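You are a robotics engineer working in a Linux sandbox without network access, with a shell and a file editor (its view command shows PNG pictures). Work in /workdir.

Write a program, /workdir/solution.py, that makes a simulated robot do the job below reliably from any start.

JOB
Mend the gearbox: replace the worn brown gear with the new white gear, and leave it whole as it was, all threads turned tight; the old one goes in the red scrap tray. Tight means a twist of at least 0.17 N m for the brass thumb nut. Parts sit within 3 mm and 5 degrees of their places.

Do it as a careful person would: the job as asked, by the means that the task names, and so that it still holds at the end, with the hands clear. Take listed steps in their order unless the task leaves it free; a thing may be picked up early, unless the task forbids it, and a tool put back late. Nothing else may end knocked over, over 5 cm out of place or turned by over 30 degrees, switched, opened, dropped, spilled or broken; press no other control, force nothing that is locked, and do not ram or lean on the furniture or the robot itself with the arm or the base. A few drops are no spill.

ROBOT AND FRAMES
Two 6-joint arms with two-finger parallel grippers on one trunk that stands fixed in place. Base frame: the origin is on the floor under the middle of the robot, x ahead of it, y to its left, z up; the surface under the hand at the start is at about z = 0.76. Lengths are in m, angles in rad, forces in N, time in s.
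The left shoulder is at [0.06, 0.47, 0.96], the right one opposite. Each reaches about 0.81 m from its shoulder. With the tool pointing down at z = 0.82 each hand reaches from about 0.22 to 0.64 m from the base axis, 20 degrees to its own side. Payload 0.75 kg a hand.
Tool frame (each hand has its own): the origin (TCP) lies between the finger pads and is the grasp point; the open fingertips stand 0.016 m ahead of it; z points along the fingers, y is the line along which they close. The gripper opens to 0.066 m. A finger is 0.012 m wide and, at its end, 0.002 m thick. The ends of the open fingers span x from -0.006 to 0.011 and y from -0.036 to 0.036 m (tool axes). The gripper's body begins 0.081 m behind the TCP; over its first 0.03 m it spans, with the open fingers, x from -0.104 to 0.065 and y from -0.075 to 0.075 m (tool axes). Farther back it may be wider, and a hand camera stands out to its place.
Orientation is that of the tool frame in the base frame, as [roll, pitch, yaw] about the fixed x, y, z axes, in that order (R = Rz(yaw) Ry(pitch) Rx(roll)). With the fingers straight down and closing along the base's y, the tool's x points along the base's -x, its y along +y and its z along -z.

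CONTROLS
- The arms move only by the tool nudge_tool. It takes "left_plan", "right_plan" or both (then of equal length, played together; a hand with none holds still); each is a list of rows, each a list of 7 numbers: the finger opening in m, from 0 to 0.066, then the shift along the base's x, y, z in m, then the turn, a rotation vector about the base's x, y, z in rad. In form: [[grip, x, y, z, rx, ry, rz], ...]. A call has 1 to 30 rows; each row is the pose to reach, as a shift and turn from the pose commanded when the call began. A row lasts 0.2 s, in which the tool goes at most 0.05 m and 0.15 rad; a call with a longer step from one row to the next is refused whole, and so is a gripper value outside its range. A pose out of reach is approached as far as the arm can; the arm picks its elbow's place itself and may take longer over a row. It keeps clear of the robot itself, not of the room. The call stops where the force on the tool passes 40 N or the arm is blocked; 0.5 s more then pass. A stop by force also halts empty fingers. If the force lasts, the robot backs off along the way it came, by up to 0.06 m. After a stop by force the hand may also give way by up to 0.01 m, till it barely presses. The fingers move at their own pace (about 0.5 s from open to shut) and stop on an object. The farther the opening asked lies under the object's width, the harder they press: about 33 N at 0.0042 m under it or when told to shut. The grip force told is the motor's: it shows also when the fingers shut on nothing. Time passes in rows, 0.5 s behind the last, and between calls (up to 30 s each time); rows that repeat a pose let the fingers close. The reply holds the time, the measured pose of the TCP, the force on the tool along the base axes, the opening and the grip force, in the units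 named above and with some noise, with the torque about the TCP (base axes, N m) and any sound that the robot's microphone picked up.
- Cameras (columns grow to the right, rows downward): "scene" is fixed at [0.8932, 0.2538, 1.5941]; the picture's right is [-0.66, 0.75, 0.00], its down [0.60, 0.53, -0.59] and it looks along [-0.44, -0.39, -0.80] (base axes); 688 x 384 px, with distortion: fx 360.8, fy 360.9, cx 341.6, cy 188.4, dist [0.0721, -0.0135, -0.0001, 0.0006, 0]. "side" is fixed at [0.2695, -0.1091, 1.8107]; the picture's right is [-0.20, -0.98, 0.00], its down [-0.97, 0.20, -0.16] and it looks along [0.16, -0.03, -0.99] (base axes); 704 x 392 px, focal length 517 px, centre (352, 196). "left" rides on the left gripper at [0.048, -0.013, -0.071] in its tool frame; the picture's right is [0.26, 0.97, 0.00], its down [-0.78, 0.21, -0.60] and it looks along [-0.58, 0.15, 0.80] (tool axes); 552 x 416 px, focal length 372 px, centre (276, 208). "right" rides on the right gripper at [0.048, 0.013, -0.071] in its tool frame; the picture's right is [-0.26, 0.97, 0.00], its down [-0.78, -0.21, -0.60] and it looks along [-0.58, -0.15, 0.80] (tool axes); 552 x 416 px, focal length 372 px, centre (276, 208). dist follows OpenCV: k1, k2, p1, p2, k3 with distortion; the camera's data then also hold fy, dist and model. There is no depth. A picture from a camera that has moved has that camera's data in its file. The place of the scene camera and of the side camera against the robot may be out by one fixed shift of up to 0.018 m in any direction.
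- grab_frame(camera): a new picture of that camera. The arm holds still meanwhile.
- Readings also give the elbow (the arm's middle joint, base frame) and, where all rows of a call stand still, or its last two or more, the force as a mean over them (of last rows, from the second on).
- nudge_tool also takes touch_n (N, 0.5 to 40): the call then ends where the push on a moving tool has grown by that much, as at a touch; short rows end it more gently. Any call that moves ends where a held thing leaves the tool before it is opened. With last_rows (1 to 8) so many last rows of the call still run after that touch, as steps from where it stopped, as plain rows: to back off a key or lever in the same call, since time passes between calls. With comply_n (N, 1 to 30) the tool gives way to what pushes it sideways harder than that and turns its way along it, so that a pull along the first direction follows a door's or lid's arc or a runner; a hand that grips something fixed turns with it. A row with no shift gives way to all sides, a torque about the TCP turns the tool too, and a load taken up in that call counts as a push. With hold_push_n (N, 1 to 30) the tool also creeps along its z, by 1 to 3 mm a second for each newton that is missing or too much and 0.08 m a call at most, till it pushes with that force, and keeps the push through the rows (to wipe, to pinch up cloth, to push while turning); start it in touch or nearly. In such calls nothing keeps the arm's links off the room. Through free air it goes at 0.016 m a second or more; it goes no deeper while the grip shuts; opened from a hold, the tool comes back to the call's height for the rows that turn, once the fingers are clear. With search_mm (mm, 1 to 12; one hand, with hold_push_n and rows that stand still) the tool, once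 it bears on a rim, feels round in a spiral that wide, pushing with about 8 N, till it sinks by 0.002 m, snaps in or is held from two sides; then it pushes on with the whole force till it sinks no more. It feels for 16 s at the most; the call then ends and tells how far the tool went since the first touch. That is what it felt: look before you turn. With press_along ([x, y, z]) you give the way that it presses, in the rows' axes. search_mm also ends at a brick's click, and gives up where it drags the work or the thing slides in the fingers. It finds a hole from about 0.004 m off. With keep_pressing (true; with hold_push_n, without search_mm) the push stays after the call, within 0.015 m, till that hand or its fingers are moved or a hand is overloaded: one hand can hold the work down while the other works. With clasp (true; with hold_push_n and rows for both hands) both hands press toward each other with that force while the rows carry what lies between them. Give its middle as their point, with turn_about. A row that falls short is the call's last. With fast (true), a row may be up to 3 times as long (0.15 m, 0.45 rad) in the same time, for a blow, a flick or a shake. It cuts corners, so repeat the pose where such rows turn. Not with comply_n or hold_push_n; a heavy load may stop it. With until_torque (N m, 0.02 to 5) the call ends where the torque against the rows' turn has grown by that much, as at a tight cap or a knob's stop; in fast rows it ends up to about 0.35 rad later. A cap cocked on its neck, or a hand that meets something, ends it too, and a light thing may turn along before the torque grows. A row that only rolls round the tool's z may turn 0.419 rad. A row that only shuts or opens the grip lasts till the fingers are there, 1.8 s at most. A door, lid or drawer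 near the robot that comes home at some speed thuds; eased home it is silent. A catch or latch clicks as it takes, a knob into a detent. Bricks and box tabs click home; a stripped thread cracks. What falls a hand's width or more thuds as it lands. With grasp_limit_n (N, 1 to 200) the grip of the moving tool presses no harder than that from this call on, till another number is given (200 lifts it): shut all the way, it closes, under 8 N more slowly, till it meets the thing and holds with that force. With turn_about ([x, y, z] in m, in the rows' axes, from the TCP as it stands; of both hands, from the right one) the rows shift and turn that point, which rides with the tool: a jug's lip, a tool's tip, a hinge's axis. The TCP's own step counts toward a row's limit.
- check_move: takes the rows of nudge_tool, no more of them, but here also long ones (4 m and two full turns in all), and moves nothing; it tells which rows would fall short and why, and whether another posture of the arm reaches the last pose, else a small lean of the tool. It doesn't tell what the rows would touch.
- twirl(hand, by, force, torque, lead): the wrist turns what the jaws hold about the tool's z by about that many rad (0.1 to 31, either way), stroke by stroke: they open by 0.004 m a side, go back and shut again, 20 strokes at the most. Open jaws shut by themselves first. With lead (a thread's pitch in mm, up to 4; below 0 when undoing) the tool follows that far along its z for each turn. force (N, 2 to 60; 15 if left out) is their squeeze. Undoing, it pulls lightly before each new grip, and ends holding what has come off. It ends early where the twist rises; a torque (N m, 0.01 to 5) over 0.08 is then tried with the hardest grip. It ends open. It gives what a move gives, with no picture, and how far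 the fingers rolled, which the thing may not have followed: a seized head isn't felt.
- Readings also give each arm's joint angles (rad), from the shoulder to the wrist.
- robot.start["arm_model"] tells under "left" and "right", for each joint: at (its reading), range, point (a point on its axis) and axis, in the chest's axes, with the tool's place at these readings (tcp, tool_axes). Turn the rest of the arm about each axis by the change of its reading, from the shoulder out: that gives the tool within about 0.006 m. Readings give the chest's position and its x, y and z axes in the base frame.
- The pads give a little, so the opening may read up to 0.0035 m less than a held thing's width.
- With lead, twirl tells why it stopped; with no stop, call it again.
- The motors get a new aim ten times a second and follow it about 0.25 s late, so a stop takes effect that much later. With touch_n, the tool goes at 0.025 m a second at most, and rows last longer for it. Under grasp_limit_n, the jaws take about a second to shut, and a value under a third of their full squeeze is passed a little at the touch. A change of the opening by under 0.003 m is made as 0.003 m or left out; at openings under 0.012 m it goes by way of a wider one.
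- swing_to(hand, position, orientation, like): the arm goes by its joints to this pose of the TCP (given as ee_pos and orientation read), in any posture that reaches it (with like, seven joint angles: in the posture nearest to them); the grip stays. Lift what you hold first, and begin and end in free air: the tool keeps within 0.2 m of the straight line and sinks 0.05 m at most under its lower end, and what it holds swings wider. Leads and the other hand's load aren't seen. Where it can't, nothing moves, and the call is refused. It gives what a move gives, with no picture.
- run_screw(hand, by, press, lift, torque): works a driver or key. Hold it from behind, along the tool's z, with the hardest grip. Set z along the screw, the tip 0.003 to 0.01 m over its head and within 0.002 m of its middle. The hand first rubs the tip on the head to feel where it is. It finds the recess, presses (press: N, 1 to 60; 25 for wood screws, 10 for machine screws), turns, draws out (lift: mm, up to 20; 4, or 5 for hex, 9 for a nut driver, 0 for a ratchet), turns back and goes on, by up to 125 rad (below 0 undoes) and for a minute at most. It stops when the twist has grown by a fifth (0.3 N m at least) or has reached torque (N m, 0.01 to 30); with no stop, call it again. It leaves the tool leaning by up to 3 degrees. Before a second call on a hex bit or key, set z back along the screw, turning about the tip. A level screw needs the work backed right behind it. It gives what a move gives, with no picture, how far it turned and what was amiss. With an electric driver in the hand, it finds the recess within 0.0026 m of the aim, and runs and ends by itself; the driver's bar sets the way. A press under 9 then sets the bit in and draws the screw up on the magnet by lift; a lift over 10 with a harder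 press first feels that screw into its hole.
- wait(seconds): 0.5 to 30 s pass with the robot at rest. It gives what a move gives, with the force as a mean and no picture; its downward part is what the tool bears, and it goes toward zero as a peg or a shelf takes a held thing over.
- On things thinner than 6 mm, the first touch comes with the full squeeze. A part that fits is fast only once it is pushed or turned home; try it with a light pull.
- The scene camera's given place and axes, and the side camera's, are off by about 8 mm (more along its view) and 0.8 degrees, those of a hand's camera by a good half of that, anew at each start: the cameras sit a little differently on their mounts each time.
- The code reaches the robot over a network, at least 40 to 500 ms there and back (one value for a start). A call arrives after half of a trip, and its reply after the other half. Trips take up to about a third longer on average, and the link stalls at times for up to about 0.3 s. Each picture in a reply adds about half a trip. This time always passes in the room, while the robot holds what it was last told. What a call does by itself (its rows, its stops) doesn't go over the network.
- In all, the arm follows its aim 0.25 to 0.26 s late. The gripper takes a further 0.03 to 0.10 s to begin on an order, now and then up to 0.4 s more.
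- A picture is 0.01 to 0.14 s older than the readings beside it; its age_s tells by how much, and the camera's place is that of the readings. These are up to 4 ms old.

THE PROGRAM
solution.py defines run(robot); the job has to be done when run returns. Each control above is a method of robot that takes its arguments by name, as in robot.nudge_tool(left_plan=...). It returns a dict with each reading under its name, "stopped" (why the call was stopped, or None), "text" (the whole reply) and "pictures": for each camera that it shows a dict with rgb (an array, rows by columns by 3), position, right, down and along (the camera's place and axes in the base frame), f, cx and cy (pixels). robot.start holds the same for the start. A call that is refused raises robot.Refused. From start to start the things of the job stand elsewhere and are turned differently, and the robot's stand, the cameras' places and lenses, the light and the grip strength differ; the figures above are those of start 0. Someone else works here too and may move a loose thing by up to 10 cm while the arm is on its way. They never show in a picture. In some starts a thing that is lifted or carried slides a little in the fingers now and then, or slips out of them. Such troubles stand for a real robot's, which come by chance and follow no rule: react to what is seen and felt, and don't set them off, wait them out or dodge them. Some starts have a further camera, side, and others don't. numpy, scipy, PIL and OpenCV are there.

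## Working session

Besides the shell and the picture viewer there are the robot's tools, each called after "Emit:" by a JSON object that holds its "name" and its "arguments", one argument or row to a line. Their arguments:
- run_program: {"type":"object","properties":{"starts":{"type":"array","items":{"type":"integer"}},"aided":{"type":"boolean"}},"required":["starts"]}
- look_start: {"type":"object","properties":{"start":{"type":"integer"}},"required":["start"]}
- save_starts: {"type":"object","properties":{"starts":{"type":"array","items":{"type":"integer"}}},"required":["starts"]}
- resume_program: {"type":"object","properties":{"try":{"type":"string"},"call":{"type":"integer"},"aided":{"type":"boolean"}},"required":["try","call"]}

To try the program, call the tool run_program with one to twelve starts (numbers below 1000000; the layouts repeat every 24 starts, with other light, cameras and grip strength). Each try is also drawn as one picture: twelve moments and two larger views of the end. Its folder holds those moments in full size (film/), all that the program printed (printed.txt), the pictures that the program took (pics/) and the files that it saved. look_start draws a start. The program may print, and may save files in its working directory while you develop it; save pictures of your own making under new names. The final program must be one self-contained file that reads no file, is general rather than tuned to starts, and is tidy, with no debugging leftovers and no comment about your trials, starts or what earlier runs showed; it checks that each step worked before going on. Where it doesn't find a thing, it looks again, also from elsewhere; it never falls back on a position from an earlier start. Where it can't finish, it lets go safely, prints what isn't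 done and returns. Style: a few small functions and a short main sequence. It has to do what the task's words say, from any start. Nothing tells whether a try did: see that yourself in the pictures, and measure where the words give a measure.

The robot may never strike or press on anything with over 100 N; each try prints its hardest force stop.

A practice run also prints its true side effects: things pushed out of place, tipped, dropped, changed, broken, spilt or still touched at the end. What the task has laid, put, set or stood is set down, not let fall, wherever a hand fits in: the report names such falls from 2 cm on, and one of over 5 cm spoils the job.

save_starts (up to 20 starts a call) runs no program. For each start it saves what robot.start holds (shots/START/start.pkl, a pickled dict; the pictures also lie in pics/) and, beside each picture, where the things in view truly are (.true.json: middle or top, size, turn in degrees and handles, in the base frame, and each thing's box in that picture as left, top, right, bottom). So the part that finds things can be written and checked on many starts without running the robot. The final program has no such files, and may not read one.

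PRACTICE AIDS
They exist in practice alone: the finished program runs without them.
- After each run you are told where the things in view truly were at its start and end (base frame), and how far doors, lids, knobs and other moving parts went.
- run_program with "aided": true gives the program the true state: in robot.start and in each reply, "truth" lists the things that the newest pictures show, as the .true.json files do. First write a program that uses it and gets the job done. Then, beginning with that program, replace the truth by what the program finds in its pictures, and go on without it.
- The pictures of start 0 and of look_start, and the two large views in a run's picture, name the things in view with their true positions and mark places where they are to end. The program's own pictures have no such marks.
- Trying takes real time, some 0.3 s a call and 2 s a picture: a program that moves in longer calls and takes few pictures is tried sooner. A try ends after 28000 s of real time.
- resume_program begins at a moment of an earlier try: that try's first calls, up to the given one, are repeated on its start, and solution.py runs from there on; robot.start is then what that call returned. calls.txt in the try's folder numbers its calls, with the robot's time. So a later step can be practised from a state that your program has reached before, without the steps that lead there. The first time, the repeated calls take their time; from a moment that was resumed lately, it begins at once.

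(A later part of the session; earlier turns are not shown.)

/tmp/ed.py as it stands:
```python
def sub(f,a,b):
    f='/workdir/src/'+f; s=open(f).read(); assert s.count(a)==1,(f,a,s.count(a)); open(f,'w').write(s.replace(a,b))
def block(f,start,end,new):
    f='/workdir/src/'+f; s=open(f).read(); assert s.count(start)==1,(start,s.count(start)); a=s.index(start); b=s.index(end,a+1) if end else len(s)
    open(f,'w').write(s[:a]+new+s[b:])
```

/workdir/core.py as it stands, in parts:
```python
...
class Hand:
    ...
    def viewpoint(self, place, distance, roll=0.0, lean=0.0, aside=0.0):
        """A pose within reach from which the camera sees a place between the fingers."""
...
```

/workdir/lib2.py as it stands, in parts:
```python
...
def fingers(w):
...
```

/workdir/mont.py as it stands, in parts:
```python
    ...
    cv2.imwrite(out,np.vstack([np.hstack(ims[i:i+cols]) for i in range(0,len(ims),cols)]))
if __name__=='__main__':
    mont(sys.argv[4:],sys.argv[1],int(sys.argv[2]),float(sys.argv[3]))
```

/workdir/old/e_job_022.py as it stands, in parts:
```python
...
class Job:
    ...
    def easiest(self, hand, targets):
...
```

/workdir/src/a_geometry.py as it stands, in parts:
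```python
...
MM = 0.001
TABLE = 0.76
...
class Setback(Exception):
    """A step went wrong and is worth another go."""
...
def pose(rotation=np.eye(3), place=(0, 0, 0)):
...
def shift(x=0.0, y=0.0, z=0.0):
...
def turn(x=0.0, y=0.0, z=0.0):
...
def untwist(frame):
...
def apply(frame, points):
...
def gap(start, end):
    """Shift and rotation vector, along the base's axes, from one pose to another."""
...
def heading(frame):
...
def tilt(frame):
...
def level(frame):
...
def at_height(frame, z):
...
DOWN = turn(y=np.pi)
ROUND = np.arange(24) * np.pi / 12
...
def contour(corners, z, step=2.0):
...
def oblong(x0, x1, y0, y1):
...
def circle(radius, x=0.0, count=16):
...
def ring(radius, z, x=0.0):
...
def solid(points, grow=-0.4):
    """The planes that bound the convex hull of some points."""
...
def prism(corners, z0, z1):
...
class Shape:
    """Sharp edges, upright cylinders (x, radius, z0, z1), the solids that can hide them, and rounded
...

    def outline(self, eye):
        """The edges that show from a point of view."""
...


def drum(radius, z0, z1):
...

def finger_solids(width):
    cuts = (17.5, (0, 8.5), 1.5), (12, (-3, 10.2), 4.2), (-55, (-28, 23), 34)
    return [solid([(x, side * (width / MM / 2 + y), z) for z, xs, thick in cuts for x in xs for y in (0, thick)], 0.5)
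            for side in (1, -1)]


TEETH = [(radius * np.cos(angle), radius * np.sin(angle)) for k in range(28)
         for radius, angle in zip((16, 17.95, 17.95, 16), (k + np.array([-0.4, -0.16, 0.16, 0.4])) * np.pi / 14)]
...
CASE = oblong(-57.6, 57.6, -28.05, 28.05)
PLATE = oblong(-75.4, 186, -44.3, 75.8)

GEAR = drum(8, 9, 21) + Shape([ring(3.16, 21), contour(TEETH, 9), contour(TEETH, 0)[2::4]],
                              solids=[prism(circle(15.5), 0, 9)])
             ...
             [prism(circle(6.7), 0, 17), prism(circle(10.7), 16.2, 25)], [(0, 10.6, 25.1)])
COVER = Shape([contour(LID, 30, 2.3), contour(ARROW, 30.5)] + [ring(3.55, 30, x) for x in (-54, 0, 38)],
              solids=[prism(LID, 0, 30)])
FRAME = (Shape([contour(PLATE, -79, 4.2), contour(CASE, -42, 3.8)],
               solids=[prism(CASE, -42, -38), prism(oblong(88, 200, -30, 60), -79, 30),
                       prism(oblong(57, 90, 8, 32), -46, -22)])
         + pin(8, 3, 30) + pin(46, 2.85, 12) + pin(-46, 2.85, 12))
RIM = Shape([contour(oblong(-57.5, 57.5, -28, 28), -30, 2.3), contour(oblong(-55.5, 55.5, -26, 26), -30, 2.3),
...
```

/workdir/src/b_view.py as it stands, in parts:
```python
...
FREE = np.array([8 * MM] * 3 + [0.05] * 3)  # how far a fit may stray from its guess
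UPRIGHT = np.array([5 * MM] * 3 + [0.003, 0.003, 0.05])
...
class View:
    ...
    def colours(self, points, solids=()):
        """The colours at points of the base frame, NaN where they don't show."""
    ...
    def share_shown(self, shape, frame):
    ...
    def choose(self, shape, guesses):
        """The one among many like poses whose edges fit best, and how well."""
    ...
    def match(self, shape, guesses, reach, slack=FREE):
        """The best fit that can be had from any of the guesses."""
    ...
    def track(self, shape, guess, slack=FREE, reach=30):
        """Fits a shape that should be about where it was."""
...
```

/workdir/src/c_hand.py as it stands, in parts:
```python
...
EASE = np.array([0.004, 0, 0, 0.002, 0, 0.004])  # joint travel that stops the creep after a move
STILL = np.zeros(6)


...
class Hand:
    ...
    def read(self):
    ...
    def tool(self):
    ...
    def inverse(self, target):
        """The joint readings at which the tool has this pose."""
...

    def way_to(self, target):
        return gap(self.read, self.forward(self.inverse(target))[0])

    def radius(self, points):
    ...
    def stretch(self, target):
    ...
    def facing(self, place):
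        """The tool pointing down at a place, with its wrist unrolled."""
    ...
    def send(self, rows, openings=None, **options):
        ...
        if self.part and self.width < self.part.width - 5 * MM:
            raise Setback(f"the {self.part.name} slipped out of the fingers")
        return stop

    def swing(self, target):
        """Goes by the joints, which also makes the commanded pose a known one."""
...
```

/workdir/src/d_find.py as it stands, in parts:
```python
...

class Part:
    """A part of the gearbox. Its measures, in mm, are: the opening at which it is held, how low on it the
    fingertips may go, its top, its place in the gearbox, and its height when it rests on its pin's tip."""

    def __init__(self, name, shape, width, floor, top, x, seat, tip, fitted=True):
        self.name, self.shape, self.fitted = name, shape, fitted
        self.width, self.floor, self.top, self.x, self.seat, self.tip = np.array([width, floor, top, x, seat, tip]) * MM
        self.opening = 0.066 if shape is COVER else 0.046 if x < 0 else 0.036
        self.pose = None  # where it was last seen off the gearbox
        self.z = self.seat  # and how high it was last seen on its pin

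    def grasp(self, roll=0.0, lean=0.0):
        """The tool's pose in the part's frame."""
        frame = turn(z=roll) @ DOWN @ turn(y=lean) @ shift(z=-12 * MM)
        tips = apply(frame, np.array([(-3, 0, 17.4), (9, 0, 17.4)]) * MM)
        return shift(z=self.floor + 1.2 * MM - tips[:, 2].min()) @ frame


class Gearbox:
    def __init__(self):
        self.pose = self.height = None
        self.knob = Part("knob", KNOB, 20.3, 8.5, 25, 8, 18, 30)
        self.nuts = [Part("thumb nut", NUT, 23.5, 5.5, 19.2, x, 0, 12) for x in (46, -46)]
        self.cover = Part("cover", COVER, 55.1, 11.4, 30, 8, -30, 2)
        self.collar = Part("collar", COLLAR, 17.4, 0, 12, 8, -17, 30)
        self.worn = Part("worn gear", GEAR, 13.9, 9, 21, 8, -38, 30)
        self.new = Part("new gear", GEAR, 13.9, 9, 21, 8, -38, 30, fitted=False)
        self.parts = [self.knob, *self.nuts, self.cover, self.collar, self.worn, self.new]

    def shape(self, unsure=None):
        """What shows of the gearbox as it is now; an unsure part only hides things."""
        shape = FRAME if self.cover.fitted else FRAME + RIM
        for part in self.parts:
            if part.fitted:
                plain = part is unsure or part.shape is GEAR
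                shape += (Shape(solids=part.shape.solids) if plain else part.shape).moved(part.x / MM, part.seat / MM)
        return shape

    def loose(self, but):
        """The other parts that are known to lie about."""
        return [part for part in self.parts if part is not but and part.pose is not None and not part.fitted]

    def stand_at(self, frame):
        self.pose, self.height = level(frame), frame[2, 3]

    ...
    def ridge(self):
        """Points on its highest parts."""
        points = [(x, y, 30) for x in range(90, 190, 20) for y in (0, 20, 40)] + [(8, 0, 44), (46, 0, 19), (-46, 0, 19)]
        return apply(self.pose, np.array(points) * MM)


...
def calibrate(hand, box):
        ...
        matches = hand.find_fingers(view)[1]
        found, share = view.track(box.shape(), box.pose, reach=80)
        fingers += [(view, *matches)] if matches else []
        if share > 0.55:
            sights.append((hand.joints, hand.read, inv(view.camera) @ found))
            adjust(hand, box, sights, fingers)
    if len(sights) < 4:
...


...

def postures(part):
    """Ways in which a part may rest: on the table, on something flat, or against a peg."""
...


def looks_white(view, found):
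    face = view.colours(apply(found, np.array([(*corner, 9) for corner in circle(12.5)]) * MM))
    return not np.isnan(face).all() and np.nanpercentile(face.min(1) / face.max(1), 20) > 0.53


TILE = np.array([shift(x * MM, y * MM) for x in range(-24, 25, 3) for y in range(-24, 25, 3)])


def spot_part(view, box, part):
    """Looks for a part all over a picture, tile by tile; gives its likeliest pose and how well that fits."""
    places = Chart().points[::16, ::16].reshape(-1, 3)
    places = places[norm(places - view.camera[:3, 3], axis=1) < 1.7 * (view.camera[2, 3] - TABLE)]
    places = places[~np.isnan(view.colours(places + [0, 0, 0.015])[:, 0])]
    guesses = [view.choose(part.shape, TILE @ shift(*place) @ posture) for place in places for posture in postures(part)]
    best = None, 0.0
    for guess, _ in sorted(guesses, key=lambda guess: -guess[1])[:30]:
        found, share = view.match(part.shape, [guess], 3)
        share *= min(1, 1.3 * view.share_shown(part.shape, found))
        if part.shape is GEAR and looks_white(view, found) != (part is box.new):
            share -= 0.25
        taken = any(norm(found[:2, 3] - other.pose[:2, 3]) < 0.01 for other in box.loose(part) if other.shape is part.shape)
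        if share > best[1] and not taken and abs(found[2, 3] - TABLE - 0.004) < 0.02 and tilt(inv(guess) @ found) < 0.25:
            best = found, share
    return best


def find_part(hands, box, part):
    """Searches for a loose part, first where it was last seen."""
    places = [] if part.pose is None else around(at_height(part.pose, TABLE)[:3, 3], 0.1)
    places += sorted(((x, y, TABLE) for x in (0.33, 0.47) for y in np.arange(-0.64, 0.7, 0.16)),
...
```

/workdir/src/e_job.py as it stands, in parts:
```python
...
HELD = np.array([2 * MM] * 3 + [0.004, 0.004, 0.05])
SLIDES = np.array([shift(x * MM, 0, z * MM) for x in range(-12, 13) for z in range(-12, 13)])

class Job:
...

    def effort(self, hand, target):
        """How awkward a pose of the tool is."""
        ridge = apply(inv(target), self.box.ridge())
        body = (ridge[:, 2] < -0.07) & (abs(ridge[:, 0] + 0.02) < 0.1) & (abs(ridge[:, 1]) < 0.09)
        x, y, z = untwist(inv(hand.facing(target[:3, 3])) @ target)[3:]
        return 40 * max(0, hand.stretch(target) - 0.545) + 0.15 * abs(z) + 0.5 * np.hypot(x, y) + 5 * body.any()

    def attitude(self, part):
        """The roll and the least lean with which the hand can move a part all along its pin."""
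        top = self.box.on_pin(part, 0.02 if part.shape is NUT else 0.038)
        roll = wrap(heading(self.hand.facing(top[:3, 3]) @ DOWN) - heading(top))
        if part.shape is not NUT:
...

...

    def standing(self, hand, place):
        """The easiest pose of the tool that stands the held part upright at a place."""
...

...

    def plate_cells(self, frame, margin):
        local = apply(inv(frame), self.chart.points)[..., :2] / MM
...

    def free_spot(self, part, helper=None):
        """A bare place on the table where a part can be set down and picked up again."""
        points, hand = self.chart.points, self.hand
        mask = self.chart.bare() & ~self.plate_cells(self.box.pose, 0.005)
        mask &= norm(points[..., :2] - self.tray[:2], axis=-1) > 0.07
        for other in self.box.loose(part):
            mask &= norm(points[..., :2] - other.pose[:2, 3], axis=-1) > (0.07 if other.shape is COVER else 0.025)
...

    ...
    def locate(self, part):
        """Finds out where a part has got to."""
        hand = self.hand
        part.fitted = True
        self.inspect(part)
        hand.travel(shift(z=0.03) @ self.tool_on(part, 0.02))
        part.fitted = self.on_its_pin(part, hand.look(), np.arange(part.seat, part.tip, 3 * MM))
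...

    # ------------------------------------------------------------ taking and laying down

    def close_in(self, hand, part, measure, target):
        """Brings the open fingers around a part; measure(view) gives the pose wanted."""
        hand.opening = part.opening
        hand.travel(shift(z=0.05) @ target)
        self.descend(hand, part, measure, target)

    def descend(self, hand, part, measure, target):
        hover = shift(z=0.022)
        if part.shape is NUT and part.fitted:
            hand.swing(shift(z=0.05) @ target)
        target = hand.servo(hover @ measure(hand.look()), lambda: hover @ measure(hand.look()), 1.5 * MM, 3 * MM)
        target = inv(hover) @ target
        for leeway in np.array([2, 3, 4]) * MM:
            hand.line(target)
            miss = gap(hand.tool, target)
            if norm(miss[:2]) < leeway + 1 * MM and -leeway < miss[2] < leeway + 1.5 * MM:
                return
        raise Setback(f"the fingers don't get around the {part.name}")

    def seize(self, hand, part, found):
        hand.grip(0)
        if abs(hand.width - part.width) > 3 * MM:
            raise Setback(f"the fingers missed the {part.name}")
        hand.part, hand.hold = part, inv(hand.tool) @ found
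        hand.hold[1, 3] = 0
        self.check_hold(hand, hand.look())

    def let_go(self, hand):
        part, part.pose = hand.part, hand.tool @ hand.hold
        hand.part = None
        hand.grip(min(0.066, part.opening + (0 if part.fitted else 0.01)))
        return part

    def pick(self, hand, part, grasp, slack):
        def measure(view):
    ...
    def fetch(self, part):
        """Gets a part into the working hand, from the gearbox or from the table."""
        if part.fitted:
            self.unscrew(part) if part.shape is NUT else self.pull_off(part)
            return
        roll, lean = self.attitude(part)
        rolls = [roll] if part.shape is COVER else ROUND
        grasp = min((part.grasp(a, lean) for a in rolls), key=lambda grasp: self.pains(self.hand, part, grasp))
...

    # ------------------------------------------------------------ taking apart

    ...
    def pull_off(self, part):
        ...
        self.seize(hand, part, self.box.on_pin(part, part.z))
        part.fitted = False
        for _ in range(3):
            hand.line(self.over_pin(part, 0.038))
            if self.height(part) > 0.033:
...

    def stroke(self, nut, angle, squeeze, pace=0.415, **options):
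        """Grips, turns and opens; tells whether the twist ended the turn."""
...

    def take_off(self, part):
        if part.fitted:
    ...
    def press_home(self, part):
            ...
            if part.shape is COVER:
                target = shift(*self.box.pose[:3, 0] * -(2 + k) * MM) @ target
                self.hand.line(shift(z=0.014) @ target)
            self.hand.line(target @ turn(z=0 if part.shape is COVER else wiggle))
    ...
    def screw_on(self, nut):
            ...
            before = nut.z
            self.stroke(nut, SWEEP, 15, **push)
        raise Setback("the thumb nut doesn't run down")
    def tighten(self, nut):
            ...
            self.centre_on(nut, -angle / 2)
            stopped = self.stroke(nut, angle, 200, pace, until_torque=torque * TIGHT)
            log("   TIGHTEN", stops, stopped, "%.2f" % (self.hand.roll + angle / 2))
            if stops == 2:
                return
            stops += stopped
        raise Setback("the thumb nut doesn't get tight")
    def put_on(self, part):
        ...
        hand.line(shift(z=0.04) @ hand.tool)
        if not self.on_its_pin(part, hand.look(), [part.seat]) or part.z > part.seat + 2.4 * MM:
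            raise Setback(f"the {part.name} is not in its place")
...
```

```bash
cd /workdir; cat > /tmp/e2.py <<'E'
exec(open('/tmp/ed.py').read())
# ---- shapes
block('a_geometry.py','GEAR = drum(8','COVER = Shape','''GEAR = drum(8, 9, 21) + Shape([ring(3.16, 0), ring(3.16, 21), contour(TEETH, 0), contour(TEETH, 9)],
                              solids=[prism(circle(15.5), 0, 9), prism(circle(18.6), 3.8, 5.2)])
COLLAR = drum(10, 0, 12) + Shape([ring(3.3, 12)])
NUT = drum(6, 0, 9) + drum(12.45, 9, 19.2) + Shape([ring(3.07, 0), ring(3.07, 19.2)])
KNOB = Shape([ring(3.1, 0), ring(6.7, 0), ring(10.65, 16.2)], [(0, 6.7, 0, 15), (0, 10.7, 16.5, 24.5)],
             [prism(circle(6.7), 0, 17), prism(circle(10.7), 16.2, 25)], [(0, 10.6, 25.1)])
''')
sub('a_geometry.py','''    def outline(self, eye):''','''    def bottom(self, frame):
        """The height of its lowest point when it has this pose."""
        edges = self.edges + [ring(radius, z, x) for x, radius, z in self.rims]
        return apply(frame, np.vstack(edges)[:, :3])[:, 2].min()

    def outline(self, eye):''')
sub('a_geometry.py','''def finger_solids(width):
    cuts = (17.5, (0, 8.5), 1.5), (12, (-3, 10.2), 4.2), (-55, (-28, 23), 34)
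    return [solid([(x, side * (width / MM / 2 + y), z) for z, xs, thick in cuts for x in xs for y in (0, thick)], 0.5)
            for side in (1, -1)]
''','''FINGER = np.array([(17.5, 0, 8.5, 1.5), (12, -3, 10.2, 4.2), (-55, -28, 23, 34)])  # z, x from, x to, thickness


def finger_points(width, cuts=FINGER):
    """The corners of some cuts through the two fingers."""
    return np.array([[(x, side * (width / MM / 2 + y), z) for z, *xs, thick in cuts for x in xs for y in (0, thick)]
                     for side in (1, -1)]) * MM


def finger_solids(width):
    return [solid(points / MM, 0.5) for points in finger_points(width)]
''')
sub('a_geometry.py','''FRAME = (Shape([contour(PLATE, -79, 4.2), contour(CASE, -42, 3.8)],
               solids=[prism(CASE, -42, -38), prism(oblong(88, 200, -30, 60), -79, 30),
                       prism(oblong(57, 90, 8, 32), -46, -22)])
''','''MOTOR = solid([(x, 17 + y, z - 34) for y, z in circle(50) for x in (88, 200)])
FRAME = (Shape([contour(PLATE, -79, 4.2), contour(CASE, -42, 3.8)],
               solids=[prism(CASE, -42, -38), MOTOR, prism(oblong(88, 200, -30, 60), -79, -34),
                       prism(oblong(57, 90, 8, 32), -46, -22)])
''')
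# ---- hand
sub('c_hand.py','''STILL = np.zeros(6)
''','''JOINTS = np.array([(-3, -1.8, -0.1, -1.4, 0.3, -2.95), (3, 1.2, 3.1, 1.4, 2.1, 2.95)])  # the ranges that are used
STILL = np.zeros(6)
''')
sub('c_hand.py','''    def way_to(self, target):''','''    def easiest(self, targets, cost):
        """The cheapest of some poses that the joints allow, after its cost."""
        for price, k in sorted((cost(target), k) for k, target in enumerate(targets))[:30]:
            joints = self.inverse(targets[k])
            if (JOINTS[0] < joints).all() and (joints < JOINTS[1]).all():
                return price, targets[k]
        return np.inf, min(targets, key=cost)

    def way_to(self, target):''')
sub('c_hand.py','''            raise Setback(f"the {self.part.name} slipped out of the fingers")
''','''            raise Setback(f"the {self.part.name} slipped out of the fingers")
        if "passed its limit" in (stop or "") or "blocked" in (stop or ""):
            raise Setback(f"the {self.side} hand ran into something")
''')
# ---- parts and finding
block('d_find.py','class Part:','class Gearbox:','''class Part:
    """A part of the gearbox. Its measures, in mm, are: the opening at which it is held, how low on it the
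    fingertips may go, the middle of its widest band, its top, its place in the gearbox, and its height when it
    rests on its pin's tip. Its tumbles are the tilts, in degrees, at which it can lie."""

    def __init__(self, name, shape, measures, tumbles=(), fitted=True):
        self.name, self.shape, self.tumbles, self.fitted = name, shape, np.radians(tumbles), fitted
        self.width, self.floor, self.band, self.top, self.x, self.seat, self.tip = np.array(measures) * MM
        self.pose = None  # where it was last seen off the gearbox
        self.z = self.seat  # and how high it was last seen on its pin

    @property
    def tumbled(self):
        return not self.fitted and tilt(self.pose) > 0.8

    @property
    def opening(self):
        if self.shape is GEAR and self.tumbled:
            return 0.052
        return 0.066 if self.shape is COVER else 0.046 if self.x < 0 else 0.036

    def grasp(self, roll=0.0, lean=0.0):
        """The tool's pose in the part's frame."""
        frame = turn(z=roll) @ DOWN @ turn(y=lean) @ shift(z=-12 * MM)
        tips = apply(frame, np.array([(-3, 0, 17.4), (9, 0, 17.4)]) * MM)
        return shift(z=self.floor + 1.2 * MM - tips[:, 2].min()) @ frame

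    def grips(self, lean):
        """The tool's poses that take the part as it lies, at this angle to its axis."""
        rolls = (0, np.pi) if self.shape is COVER else ROUND + np.arctan2(*self.pose[2, 1::-1])
        grips = [self.pose @ (shift(z=self.band) @ turn(z=roll) @ DOWN @ turn(y=lean) @ shift(z=-12 * MM)
                              if self.tumbled else self.grasp(roll, lean)) for roll in rolls]
        lifts = [self.shape.bottom(self.pose) + 1.2 * MM - lowest_tip(grip, self.opening) for grip in grips]
        return [shift(z=max(0, lift)) @ grip for grip, lift in zip(grips, lifts) if lift < 5 * MM and grip[2, 2] < -0.68]

    def postures(self):
        """Ways in which it may rest on something level."""
        if self.shape is COVER:
            return [turn(z=a) @ shift(8 * MM) for a in np.arange(48) * np.pi / 24]
        frames = [turn(z=a) @ turn(y=angle) @ shift(z=-self.top / 2)
                  for angle in (0, *self.tumbles) for a in (ROUND[::2] if 0 < angle < 3 else (0,))]
        return [shift(z=-self.shape.bottom(frame)) @ frame for frame in frames]


def lowest_tip(tool, width):
    return apply(tool, finger_points(width, FINGER[:2]))[..., 2].min()


''')
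block('d_find.py','        self.knob = Part("knob"','        self.parts = [','''        self.knob = Part("knob", KNOB, (20.3, 8.5, 20.5, 25, 8, 18, 30), (80, 180))
        self.nuts = [Part("thumb nut", NUT, (23.5, 5.5, 14, 19.2, x, 0, 12), (22, 54, 90, 180)) for x in (46, -46)]
        self.cover = Part("cover", COVER, (55.1, 11.4, 15, 30, 8, -30, 2))
        self.collar = Part("collar", COLLAR, (17.4, 0, 6, 12, 8, -17.6, 30), (90,))
        self.worn, self.new = (Part(name, GEAR, (13.9, 9, 4.5, 21, 8, -36.6, 30), (22, 90, 130, 180), fitted)
                               for name, fitted in (("worn gear", True), ("new gear", False)))
''')
sub('d_find.py','''        points = [(x, y, 30) for x in range(90, 190, 20) for y in (0, 20, 40)]''','''        points = [(x, y, 22) for x in range(90, 190, 20) for y in (0, 20, 40)]''')
sub('d_find.py','''        found, share = view.track(box.shape(), box.pose, reach=80)
''','''        found, share = view.track(box.shape(), box.pose, reach=80)
        if share < 0.6:
            guesses = [box.pose @ turn(z=a) @ shift(z=z) for a in np.linspace(-0.1, 0.1, 5) for z in (-0.02, 0, 0.02)]
            found, share = view.match(box.shape(), guesses, 80, 2 * FREE)
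''')
block('d_find.py','def postures(part):','def looks_white','')
block('d_find.py','def looks_white',None,'''def looks_white(view, found):
    faces = [view.colours(apply(found, np.array([(*corner, z) for corner in circle(12.5)]) * MM),
                          [planes @ inv(found) for planes in GEAR.solids]) for z in (0, 9)]
    face = np.vstack(faces)
    return not np.isnan(face).all() and np.nanpercentile(face.min(1) / face.max(1), 20) > 0.53


TILE = np.array([shift(x * MM, y * MM) for x in range(-24, 25, 3) for y in range(-24, 25, 3)])


def spot_part(view, box, part):
    """Looks for a part all over a picture, tile by tile; gives its likeliest pose and how well that fits."""
    case = np.array([(x, y, 3 if box.cover.fitted else -35) for x in (-46, 0, 46) for y in (-14, 14)]) * MM
    places = np.vstack([Chart(TABLE + 0.004).points[::16, ::16].reshape(-1, 3), apply(box.pose, case)])
    places = places[norm(places - view.camera[:3, 3], axis=1) < 1.7 * (view.camera[2, 3] - TABLE)]
    places = places[~np.isnan(view.colours(places + [0, 0, 0.012])[:, 0])]
    postures = part.postures()
    guesses = [view.choose(part.shape, TILE @ shift(*place) @ posture) for place in places for posture in postures]
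    best = None, 0.0
    for guess, _ in sorted(guesses, key=lambda guess: -guess[1])[:60]:
        found, share = view.match(part.shape, [guess], 3)
        share *= min(1, 1.3 * view.share_shown(part.shape, found))
        if part.shape is GEAR and looks_white(view, found) != (part is box.new):
            share -= 0.25
        strayed = abs(found[2, 3] - guess[2, 3]) > 0.02 or tilt(inv(guess) @ found) > 0.35
        if share > best[1] and not strayed and not box.taken(found, part):
            best = found, share
    return best
''')
sub('d_find.py','''    def stand_at(self, frame):''','''    def taken(self, frame, but):
        """Whether another round part is known to be where this one would be."""
        middle = apply(frame, (0, 0, but.top / 2))
        others = [(part, self.on_pin(part, part.z) if part.fitted else part.pose) for part in self.parts
                  if part is not but and COVER not in (part.shape, but.shape) and (part.fitted or part.pose is not None)]
        return any(norm((apply(other, (0, 0, part.top / 2)) - middle) * [1, 1, 0.4]) < 0.009 for part, other in others)

    def stand_at(self, frame):''')
# ---- job
block('e_job.py','    def effort(self','    def attitude','''    def effort(self, hand, target):
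        """How awkward a pose of the tool is, and whether the gripper's body comes near anything."""
        ridge = apply(inv(target), self.box.ridge())
        body = (ridge[:, 2] < -0.07) & (abs(ridge[:, 0] + 0.02) < 0.1) & (abs(ridge[:, 1]) < 0.09)
        x, y, z = untwist(inv(hand.facing(target[:3, 3])) @ target)[3:]
        lean = np.pi - tilt(target)
        return (40 * max(0, hand.stretch(target) - 0.545) + 0.15 * abs(z) + 0.5 * lean + 5 * body.any()
                + 200 * max(0, TABLE + 0.03 - apply(target, BODY)[:, 2].min())
                + 6 * max(0, lean - 0.4) * (hand is not self.hand))

''')
sub('e_job.py','''SLIDES =''','''BODY = np.array([(x, y, -81) for x in (-104, 65) for y in (-75, 75)] + [(65, 0, -62)]) * MM  # the gripper's corners
SLIDES =''')
block('e_job.py','    def standing(self','    def plate_cells','''    def laying(self, hand, part, hold, place):
        """The easiest pose of the tool that sets a part down as nearly upright as may be, after its cost."""
        pitch = np.arctan2(-hold[0, 2], -hold[2, 2])
        targets = []
        for give in {0.0} if abs(pitch) < 0.5 else {pitch - lean for lean in np.arange(-0.8, 0.81, 0.08)} | {0.0}:
            frame = inv(hold) @ turn(y=-give)
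            middle = apply(frame @ hold, (0, 0, part.top / 2))
            low = min(part.shape.bottom(frame @ hold), lowest_tip(frame, hand.width) + 0.5 * MM)
            if frame[2, 2] < -0.68:
                targets += [shift(*place) @ turn(z=a) @ shift(*-middle[:2], -low) @ frame for a in ROUND]
        return hand.easiest(targets, lambda target: self.effort(hand, target) + 3 * tilt(target @ hold))

    def pains(self, hand, part):
        """A cost for poses of the tool: the effort, and how much of the open fingers would touch other things."""
        solids = self.box.solids() + [planes @ inv(other.pose) for other in self.box.loose(part)
                                      for planes in other.shape.solids]
        solids += [prism(circle(14), 0, 25) @ shift(*-self.tray[:2] - np.array(wall) * MM, -TABLE) for wall in circle(60)]
        cuts = np.linspace(FINGER[1], FINGER[2], 14)
        points = finger_points(part.opening, cuts).reshape(-1, 3)

        def cost(target):
            near = np.c_[apply(target, points), np.ones(len(points))]
            return self.effort(hand, target) + 0.3 * sum((near @ planes.T < 4 * MM).all(1).sum() for planes in solids)

        return cost

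''')
block('e_job.py','    def plate_cells','    def free_spot','''    def off_limits(self, points, margin):
        """Which places are on or beside the plate or the tray."""
        local = apply(inv(self.box.pose), points)[..., :2] / MM
        return ((abs(local - [62, 16]) < np.array([138, 60]) + margin / MM).all(-1)
                | (norm(points[..., :2] - self.tray[:2], axis=-1) < 0.065 + margin))

''')
sub('e_job.py','''        mask = self.chart.bare() & ~self.plate_cells(self.box.pose, 0.005)
        mask &= norm(points[..., :2] - self.tray[:2], axis=-1) > 0.07
''','''        mask = self.chart.bare() & ~self.off_limits(points, 0.005)
''')
sub('e_job.py','''        part.fitted = True
        self.inspect(part)
''','''        if part.fitted:
            part.pose = self.box.on_pin(part, part.z)
        part.fitted = True
        self.inspect(part)
''')
sub('e_job.py','''    # ------------------------------------------------------------ taking and laying down
''','''    def search(self, part):
        """Looks for a loose part, first where it was last seen, and makes sure of it from nearer."""
        places = [] if part.pose is None else around(at_height(part.pose, TABLE)[:3, 3], 0.1)
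        places += sorted(((x, y, TABLE) for x in (0.33, 0.47) for y in np.arange(-0.64, 0.7, 0.16)),
                         key=lambda place: norm(place - apply(self.box.pose, (-0.2, -0.05, 0))))
        for place in places:
            hand = nearest(self.hands, place) if self.hand.radius(place) > 0.6 else self.hand
            hand.opening = 0.066
            first, share = spot_part(hand.look_at(place, 0.27), self.box, part)
            if share > 0.55:
                beside = self.off_limits(first[:3, 3], 0.09) and first[2, 3] < self.box.height - 0.01
                distance = 0.24 if beside else 0.2 if part.shape is COVER else 0.15
                found, share = spot_part(hand.look_at(first[:3, 3], distance), self.box, part)
                if share > 0.62 and norm(found[:2, 3] - first[:2, 3]) < 0.04:
                    part.pose = found
                    return
        raise Setback(f"the {part.name} can't be found")

    # ------------------------------------------------------------ taking and laying down
''')
block('e_job.py','    def close_in(self','    def let_go','''    def close_in(self, hand, part, measure, target):
        """Brings the open fingers around a part; measure(view) gives the pose wanted."""
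        hand.opening = part.opening
        hand.travel(target @ shift(z=-0.05))
        self.descend(hand, part, measure, target)

    def descend(self, hand, part, measure, target):
        hover = shift(z=-0.022)
        if part.shape is NUT and part.fitted:
            hand.swing(target @ shift(z=-0.05))
        target = hand.servo(measure(hand.look()) @ hover, lambda: measure(hand.look()) @ hover, 1.5 * MM, 3 * MM)
        target = target @ inv(hover)
        for leeway in np.array([2, 3, 4]) * MM:
            hand.line(target)
            miss = gap(hand.tool, target)
            if norm(miss[:2]) < leeway + 1 * MM and -leeway < miss[2] < leeway + 1.5 * MM:
                return
            if miss[2] < -8 * MM:
                break
        raise Setback(f"the fingers don't get around the {part.name}")

    def seize(self, hand, part, found):
        """Shuts the fingers, which sets the part's axis square between them."""
        hand.grip(0)
        if not -3 * MM < hand.width - part.width < (0.024 if part.tumbled else 3 * MM):
            raise Setback(f"the fingers missed the {part.name}")
        hold = inv(hand.tool) @ found
        square = np.cross(hold[:3, 2], hold[:3, 2] * [1, 0, 1])
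        hold[:3, :3] = turn(*square)[:3, :3] @ hold[:3, :3]
        hold[1, 3] = 0
        hand.part, hand.hold = part, hold
        self.check_hold(hand, hand.look())

''')
block('e_job.py','    def pick(self','    # ------------------------------------------------------------ taking apart','''    def pick(self, hand, part, target, slack):
        def measure(view):
            found, share = view.track(part.shape, part.pose, slack, 50)
            if share < 0.45:
                raise Setback(f"the {part.name} is not where it was")
            part.pose = level(found) if slack is UPRIGHT else found
            spin = 0 if part.shape is COVER else heading(inv(planned) @ part.pose)
            return part.pose @ turn(z=-spin) @ inv(planned) @ target

        planned = part.pose
        self.close_in(hand, part, measure, target)
        self.seize(hand, part, part.pose)
        hand.line(shift(z=0.02) @ hand.tool)

    def set_down(self, hand, place):
        """Lowers the held part until it stands on something, and lets it go."""
        part, above = hand.part, 0.001 if hand is self.hand else 0.008
        hand.travel(shift(z=0.028) @ self.laying(hand, part, hand.hold, place)[1])
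        self.check_hold(hand, hand.look())
        target = shift(z=above) @ self.laying(hand, part, hand.hold, place)[1]
        hand.line(target)
        for _ in range(5):
            before = hand.tool[2, 3]
            hand.press(1)
            if hand.tool[2, 3] > before - 4 * MM:
                break
        if hand.tool[2, 3] > target[2, 3] + 0.006:
            self.blocked.append(place)
            raise Setback(f"something is in the {part.name}'s way")
        self.let_go(hand)
        hand.line(hand.tool @ shift(z=-0.04))
        found, share = hand.look().track(part.shape, level(part.pose))
        part.pose = level(found if share > 0.45 else part.pose)

    def handy(self, part):
        place = part.pose[:3, 3]
        return tilt(part.pose) < 0.15 and self.hand.radius(place) < 0.535 and not self.off_limits(place, 0.012)

    def stage(self, part):
        """Finds a loose part and moves it, in several goes if it has tumbled, till it stands handy."""
        for _ in range(6):
            self.search(part)
            if self.handy(part):
                return
            options = []
            for hand in self.hands:
                spot, pains = self.free_spot(part, None if hand is self.hand else hand), self.pains(hand, part)
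                for lean in np.arange(-3.1, 3.11, 0.1) if part.tumbled else np.arange(-0.6, 0.61, 0.15):
                    if part.grips(lean):
                        cost, target = hand.easiest(part.grips(lean), pains)
                        end = self.laying(hand, part, inv(target) @ part.pose, spot)[0]
                        options.append((cost + end + abs(lean) * (not part.tumbled), hand, target, spot))
            cost, hand, target, spot = min(options, key=lambda option: option[0], default=(np.inf, None, None, None))
            log("   PLAN %.2f" % cost, hand and hand.side, "tilt %.0f" % np.degrees(tilt(part.pose)), hand and np.degrees(np.pi - tilt(target)), hand and np.degrees(hand.inverse(target)))
            if cost > 16:
                raise Setback(f"the fingers can't get at the {part.name}")
            self.pick(hand, part, target, FREE)
            self.set_down(hand, spot)
        raise Setback(f"the {part.name} doesn't stand up")

    def fetch(self, part):
        """Gets a part into the working hand, from the gearbox or from the table."""
        if part.fitted:
            self.unscrew(part) if part.shape is NUT else self.pull_off(part)
            return
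        roll, lean = self.attitude(part)
        deeper = shift(z=-2.5 * MM * (part.shape is NUT))
        targets = [part.pose @ deeper @ part.grasp(a, lean) for a in ([roll] if part.shape is COVER else ROUND)]
        self.pick(self.hand, part, self.hand.easiest(targets, self.pains(self.hand, part))[1], UPRIGHT)

''')
block('e_job.py','    def stroke(self','    def take_off','''    def stroke(self, angle, squeeze, pace=0.415, **options):
        """Grips and turns; tells whether the twist ended the turn."""
        hand, rows = self.hand, self.hand.rolling(angle, pace)
        stop = hand.send([STILL] + rows + rows[-1:] * 2, [0] * (len(rows) + 3), grasp_limit_n=squeeze, **options)
        return "torque grew" in (stop or "")

    def unscrew(self, nut):
        self.close_in_on_pin(nut)
        self.centre_on(nut, 0.55)
        self.stroke(-1.1, 200, 0.2)
        for _ in range(14):
            self.centre_on(nut, SWEEP / 2)
            self.stroke(-SWEEP, 15)
            if nut.z > 4.8 * MM and self.lift_nut(nut):
                return
        raise Setback("the thumb nut doesn't come off")

    def lift_nut(self, nut):
        """Tries with a light pull whether the gripped nut is free, and takes it off if so."""
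        hand, start = self.hand, self.hand.tool
        hand.grip(0)
        hand.line(shift(z=0.008) @ start)
        if hand.tool[2, 3] < start[2, 3] + 0.004:
            return False
        self.seize(hand, nut, hand.tool @ inv(start) @ self.box.on_pin(nut, 6.4 * MM))
        nut.fitted, nut.pose = False, level(hand.tool @ hand.hold)
        hand.line(shift(z=0.014) @ hand.tool)
        return True

''')
sub('e_job.py','''        hand = self.hand
        for _ in range(3):
            if hand.axis is not None:''','''        hand = self.hand
        hand.grip(nut.opening)
        for _ in range(3):
            if hand.axis is not None:''')
sub('e_job.py','''            self.stroke(nut, SWEEP, 15, **push)''','''            self.stroke(SWEEP, 15, **push)''')
sub('e_job.py','''self.stroke(nut, angle, 200, pace''','''self.stroke(angle, 200, pace''')
sub('e_job.py','''            if stops == 2:
                return
''','''            if stops == 2:
                return self.hand.grip(nut.opening)
''')
sub('e_job.py','''        part.fitted = False
        for _ in range(3):
            hand.line(self.over_pin(part, 0.038))''','''        part.fitted, part.pose = False, self.box.on_pin(part, part.z)
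        for _ in range(3):
            hand.line(self.over_pin(part, 0.038))''')
sub('e_job.py','''                target = shift(*self.box.pose[:3, 0] * -(2 + k) * MM) @ target
''','''                seat = self.box.on_pin(part, part.seat)
                target = seat @ shift(-(2 + k) * MM) @ turn(y=0.015 * (k + 1)) @ inv(seat) @ target
''')
sub('e_job.py','''part.z > part.seat + 2.4 * MM:''','''part.z > part.seat + (3.5 if part.shape is GEAR else 2.4) * MM:''')
E
python /tmp/e2.py && python build.py && python -c "import core"; grep -n "plate_cells\|standing\|find_part\|crowding\|postures" src/*.py
```

```text
src/d_find.py:40:    def postures(self):
src/d_find.py:295:    postures = part.postures()
src/d_find.py:296:    guesses = [view.choose(part.shape, TILE @ shift(*place) @ posture) for place in places for posture in postures]
```

```bash
cd /workdir; cat > /tmp/e3.py <<'E'
exec(open('/tmp/ed.py').read())
block('a_geometry.py','    def bottom(self','    def outline','')
sub('a_geometry.py','Shape([ring(3.3, 12)])','Shape([ring(3.3, 0), ring(3.3, 12)])')
block('d_find.py','class Part:','    @property\n    def opening','''class Part:
    """A part of the gearbox. Its profile holds radius and height of its outermost corners. Its measures are: the
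    opening at which it is held, how low on it the fingertips may go, its place in the gearbox, and its height
    when it rests on its pin's tip. All are given in mm."""

    def __init__(self, name, shape, profile, measures, fitted=True):
        self.name, self.shape, self.fitted = name, shape, fitted
        self.radii, self.heights = np.array(profile).T * MM
        self.width, self.floor, self.x, self.seat, self.tip = np.array(measures) * MM
        self.top = self.heights[-1]
        self.pose = None  # where it was last seen off the gearbox
        self.z = self.seat  # and how high it was last seen on its pin

    @property
    def tumbled(self):
        return not self.fitted and self.pose is not None and tilt(self.pose) > 0.8

''')
sub('d_find.py','''    def grasp(self, roll''','''    def bottom(self, frame):
        """The height of its lowest point when it has this pose."""
        return frame[2, 3] + min(self.heights * frame[2, 2] - self.radii * np.sin(tilt(frame)))

    def grasp(self, roll''')
sub('d_find.py','''        grips = [self.pose @ (shift(z=self.band)''','''        band = self.heights[self.radii == self.radii.max()].mean()
        grips = [self.pose @ (shift(z=band)''')
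sub('d_find.py','self.shape.bottom(self.pose)','self.bottom(self.pose)')
sub('d_find.py','''        """Ways in which it may rest on something level."""''','''        """Ways in which it may rest: upright, leaning on something, on a side, or upside down."""''')
sub('d_find.py','''        frames = [turn(z=a) @ turn(y=angle) @ shift(z=-self.top / 2)
                  for angle in (0, *self.tumbles) for a in (ROUND[::2] if 0 < angle < 3 else (0,))]
        return [shift(z=-self.shape.bottom(frame)) @ frame for frame in frames]
''','''        sides = 0.38, *np.arctan2(np.diff(self.heights), np.diff(self.radii))
        turns = [turn(z=a) @ turn(y=side) for side in sides for a in ROUND[::2]]
        frames = [way @ shift(z=-self.top / 2) for way in [np.eye(4)] + turns + [DOWN] * (self.shape is not COLLAR)]
        return [shift(z=-self.bottom(frame)) @ frame for frame in frames]
''')
block('d_find.py','        self.knob = Part("knob"','        self.parts = [','''        self.knob = Part("knob", KNOB, [(6.7, 0), (10.7, 16.2), (10.7, 25)], (20.3, 8.5, 8, 18, 30))
        self.nuts = [Part("thumb nut", NUT, [(6, 0), (12.4, 9), (12.4, 19.2)], (23.5, 5.5, x, 0, 12)) for x in (46, -46)]
        self.cover = Part("cover", COVER, [(28, 0), (28, 30)], (55.1, 11.4, 8, -30, 2))
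        self.collar = Part("collar", COLLAR, [(10, 0), (10, 12)], (17.4, 0, 8, -17.6, 30))
        self.worn, self.new = (Part(name, GEAR, [(18, 0), (18, 9), (8, 21)], (13.9, 9, 8, -36.6, 30), fitted)
                               for name, fitted in (("worn gear", True), ("new gear", False)))
''')
sub('e_job.py','pitch = np.arctan2(-hold[0, 2], -hold[2, 2])','pitch = np.arctan2(hold[0, 2], -hold[2, 2])')
sub('e_job.py','part.shape.bottom(frame @ hold)','part.bottom(frame @ hold)')
sub('e_job.py','''            hand.opening = 0.066
            first, share''','''            hand.opening, pains = part.opening, self.pains(hand, part)
            first, share''')
sub('e_job.py','''                beside = self.off_limits(first[:3, 3], 0.09) and first[2, 3] < self.box.height - 0.01
                distance = 0.24 if beside else 0.2 if part.shape is COVER else 0.15
''','''                distance = min((0.15, 0.2, 0.25)[part.shape is COVER:],
                               key=lambda far: 10 * far + pains(hand.viewpoint(first[:3, 3], far - 0.02)))
''')
E
python /tmp/e3.py && python build.py && cat > /tmp/t4.py <<'E'
import sys,time,glob,re; sys.path.insert(0,'/workdir')
from tools import *
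# spot tests on the pictures that earlier runs used for spotting
names={'new gear':6,'thumb nut':1,'knob':0,'cover':3,'collar':4,'worn gear':5}
def test(run,n,k):
    v,d=load(run,n); box=Gearbox(); box.stand_at(d['box'])
    for p,f in zip(box.parts,d['fitted']): p.fitted=f
    p=box.parts[k]; p.fitted=False; t=time.time(); f,s=spot_part(v,box,p)
    return v,p,f,s,time.time()-t
if __name__=='__main__':
  for run in sorted(glob.glob('runs/026_*'))[:9]:
    run=run[5:]
    for l in [l for l in open(f'runs/{run}/log.txt') if 'spot new gear 0' in l][:3]:
        n=int(re.search(r' p(\d+)',l).group(1)); v,p,f,s,t=test(run,n,6)
        print(run,n,re.sub(' +',' ',l.split('gear')[1].strip()),'-> %.2f'%s,None if f is None else (f[:3,3]/MM).round(),'tilt %.0f'%np.degrees(tilt(f)) if f is not None else '','%.1fs'%t)
E
python /tmp/t4.py
```

```text
026_start100 22 0.93 at [298.3 368.5 767. ] tilt 0.1 -> 0.93 [454. 140. 786.] tilt 134 4.1s
026_start100 23 0.89 at [297.3 368.7 766.7] tilt 0.3 -> 0.87 [297. 369. 776.] tilt 180 2.7s
026_start101 18 0.20 at [504.6 -9.5 768.1] tilt 1.0 -> 0.51 [529.  -4. 782.] tilt 129 3.0s
026_start101 19 0.57 at [641. -48.4 767.1] tilt 31.7 -> 0.67 [634. -28. 794.] tilt 142 3.7s
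026_start101 21 0.27 at [387.7 72.2 766.2] tilt 24.2 -> 0.45 [381.  75. 787.] tilt 127 2.9s
026_start102 18 0.37 at [439.3 193.2 768.2] tilt 1.8 -> 0.53 [419.  30. 789.] tilt 129 2.9s
026_start102 19 0.81 at [439.5 195.5 771. ] tilt 1.5 -> 0.87 [440. 195. 780.] tilt 178 3.3s
026_start102 20 0.84 at [440. 193.8 768.9] tilt 1.8 -> 0.87 [440. 194. 769.] tilt 2 2.6s
026_start104 18 0.80 at [419.9 53.7 766. ] tilt 0.2 -> 0.75 [420.  54. 765.] tilt 0 4.1s
026_start104 19 0.83 at [419.6 55.5 766.4] tilt 0.1 -> 0.81 [420.  56. 766.] tilt 0 2.4s
026_start105 23 0.44 at [628. 158.3 763.2] tilt 24.6 -> 0.66 [638. 150. 781.] tilt 136 3.0s
026_start105 24 0.71 at [305.2 102.5 772.4] tilt 1.5 -> 0.72 [305. 103. 781.] tilt 178 3.6s
026_start105 25 0.92 at [324.2 130.6 768.8] tilt 1.6 -> 0.89 [324. 131. 769.] tilt 2 2.6s
026_start106 18 0.38 at [625. -36.3 765.8] tilt 22.9 -> 0.87 [616. -11. 785.] tilt 137 3.6s
026_start106 19 0.69 at [370.5 95.6 767.3] tilt 0.4 -> 0.75 [ 451. -108.  797.] tilt 131 3.7s
026_start106 20 0.85 at [372. 95.7 767.4] tilt 0.1 -> 0.81 [372.  96. 767.] tilt 0 2.5s
026_start107 18 0.06 at [533.6 -2.4 762.7] tilt 23.5 -> 0.50 [542. -19. 787.] tilt 127 3.5s
026_start107 19 0.94 at [322.6 148.6 770.9] tilt 2.0 -> 0.89 [323. 149. 771.] tilt 2 3.7s
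026_start107 20 0.91 at [320.6 149.8 768.7] tilt 1.8 -> 0.89 [321. 150. 769.] tilt 2 2.8s
026_start114 18 0.94 at [398.6 122.9 773.8] tilt 4.1 -> 0.90 [399. 123. 774.] tilt 4 3.7s
026_start114 19 0.93 at [402. 128.6 768.9] tilt 3.6 -> 0.91 [402. 129. 769.] tilt 4 2.8s
```

```bash
cd /workdir; cat > /tmp/t5.py <<'E'
exec(open('/tmp/t4.py').read().split("if __name__")[0])
ims=[]
for run,n in (('026_start100',22),('026_start100',23),('026_start106',18),('026_start106',19),('026_start101',19),('026_start105',23)):
    v,p,f,s,t=test(run,n,6); ims.append(zoom(v,p.shape,f,50,4)); print(s,len(v.edges(p.shape,inv(v.camera)@f)[0]))
grid(ims,3)
E
python /tmp/t5.py
```

```text
0.9279279279279279 231
0.8666666666666667 146
0.8694029850746269 268
0.7545454545454545 215
0.6704545454545454 262
0.6635647111509181 139
```

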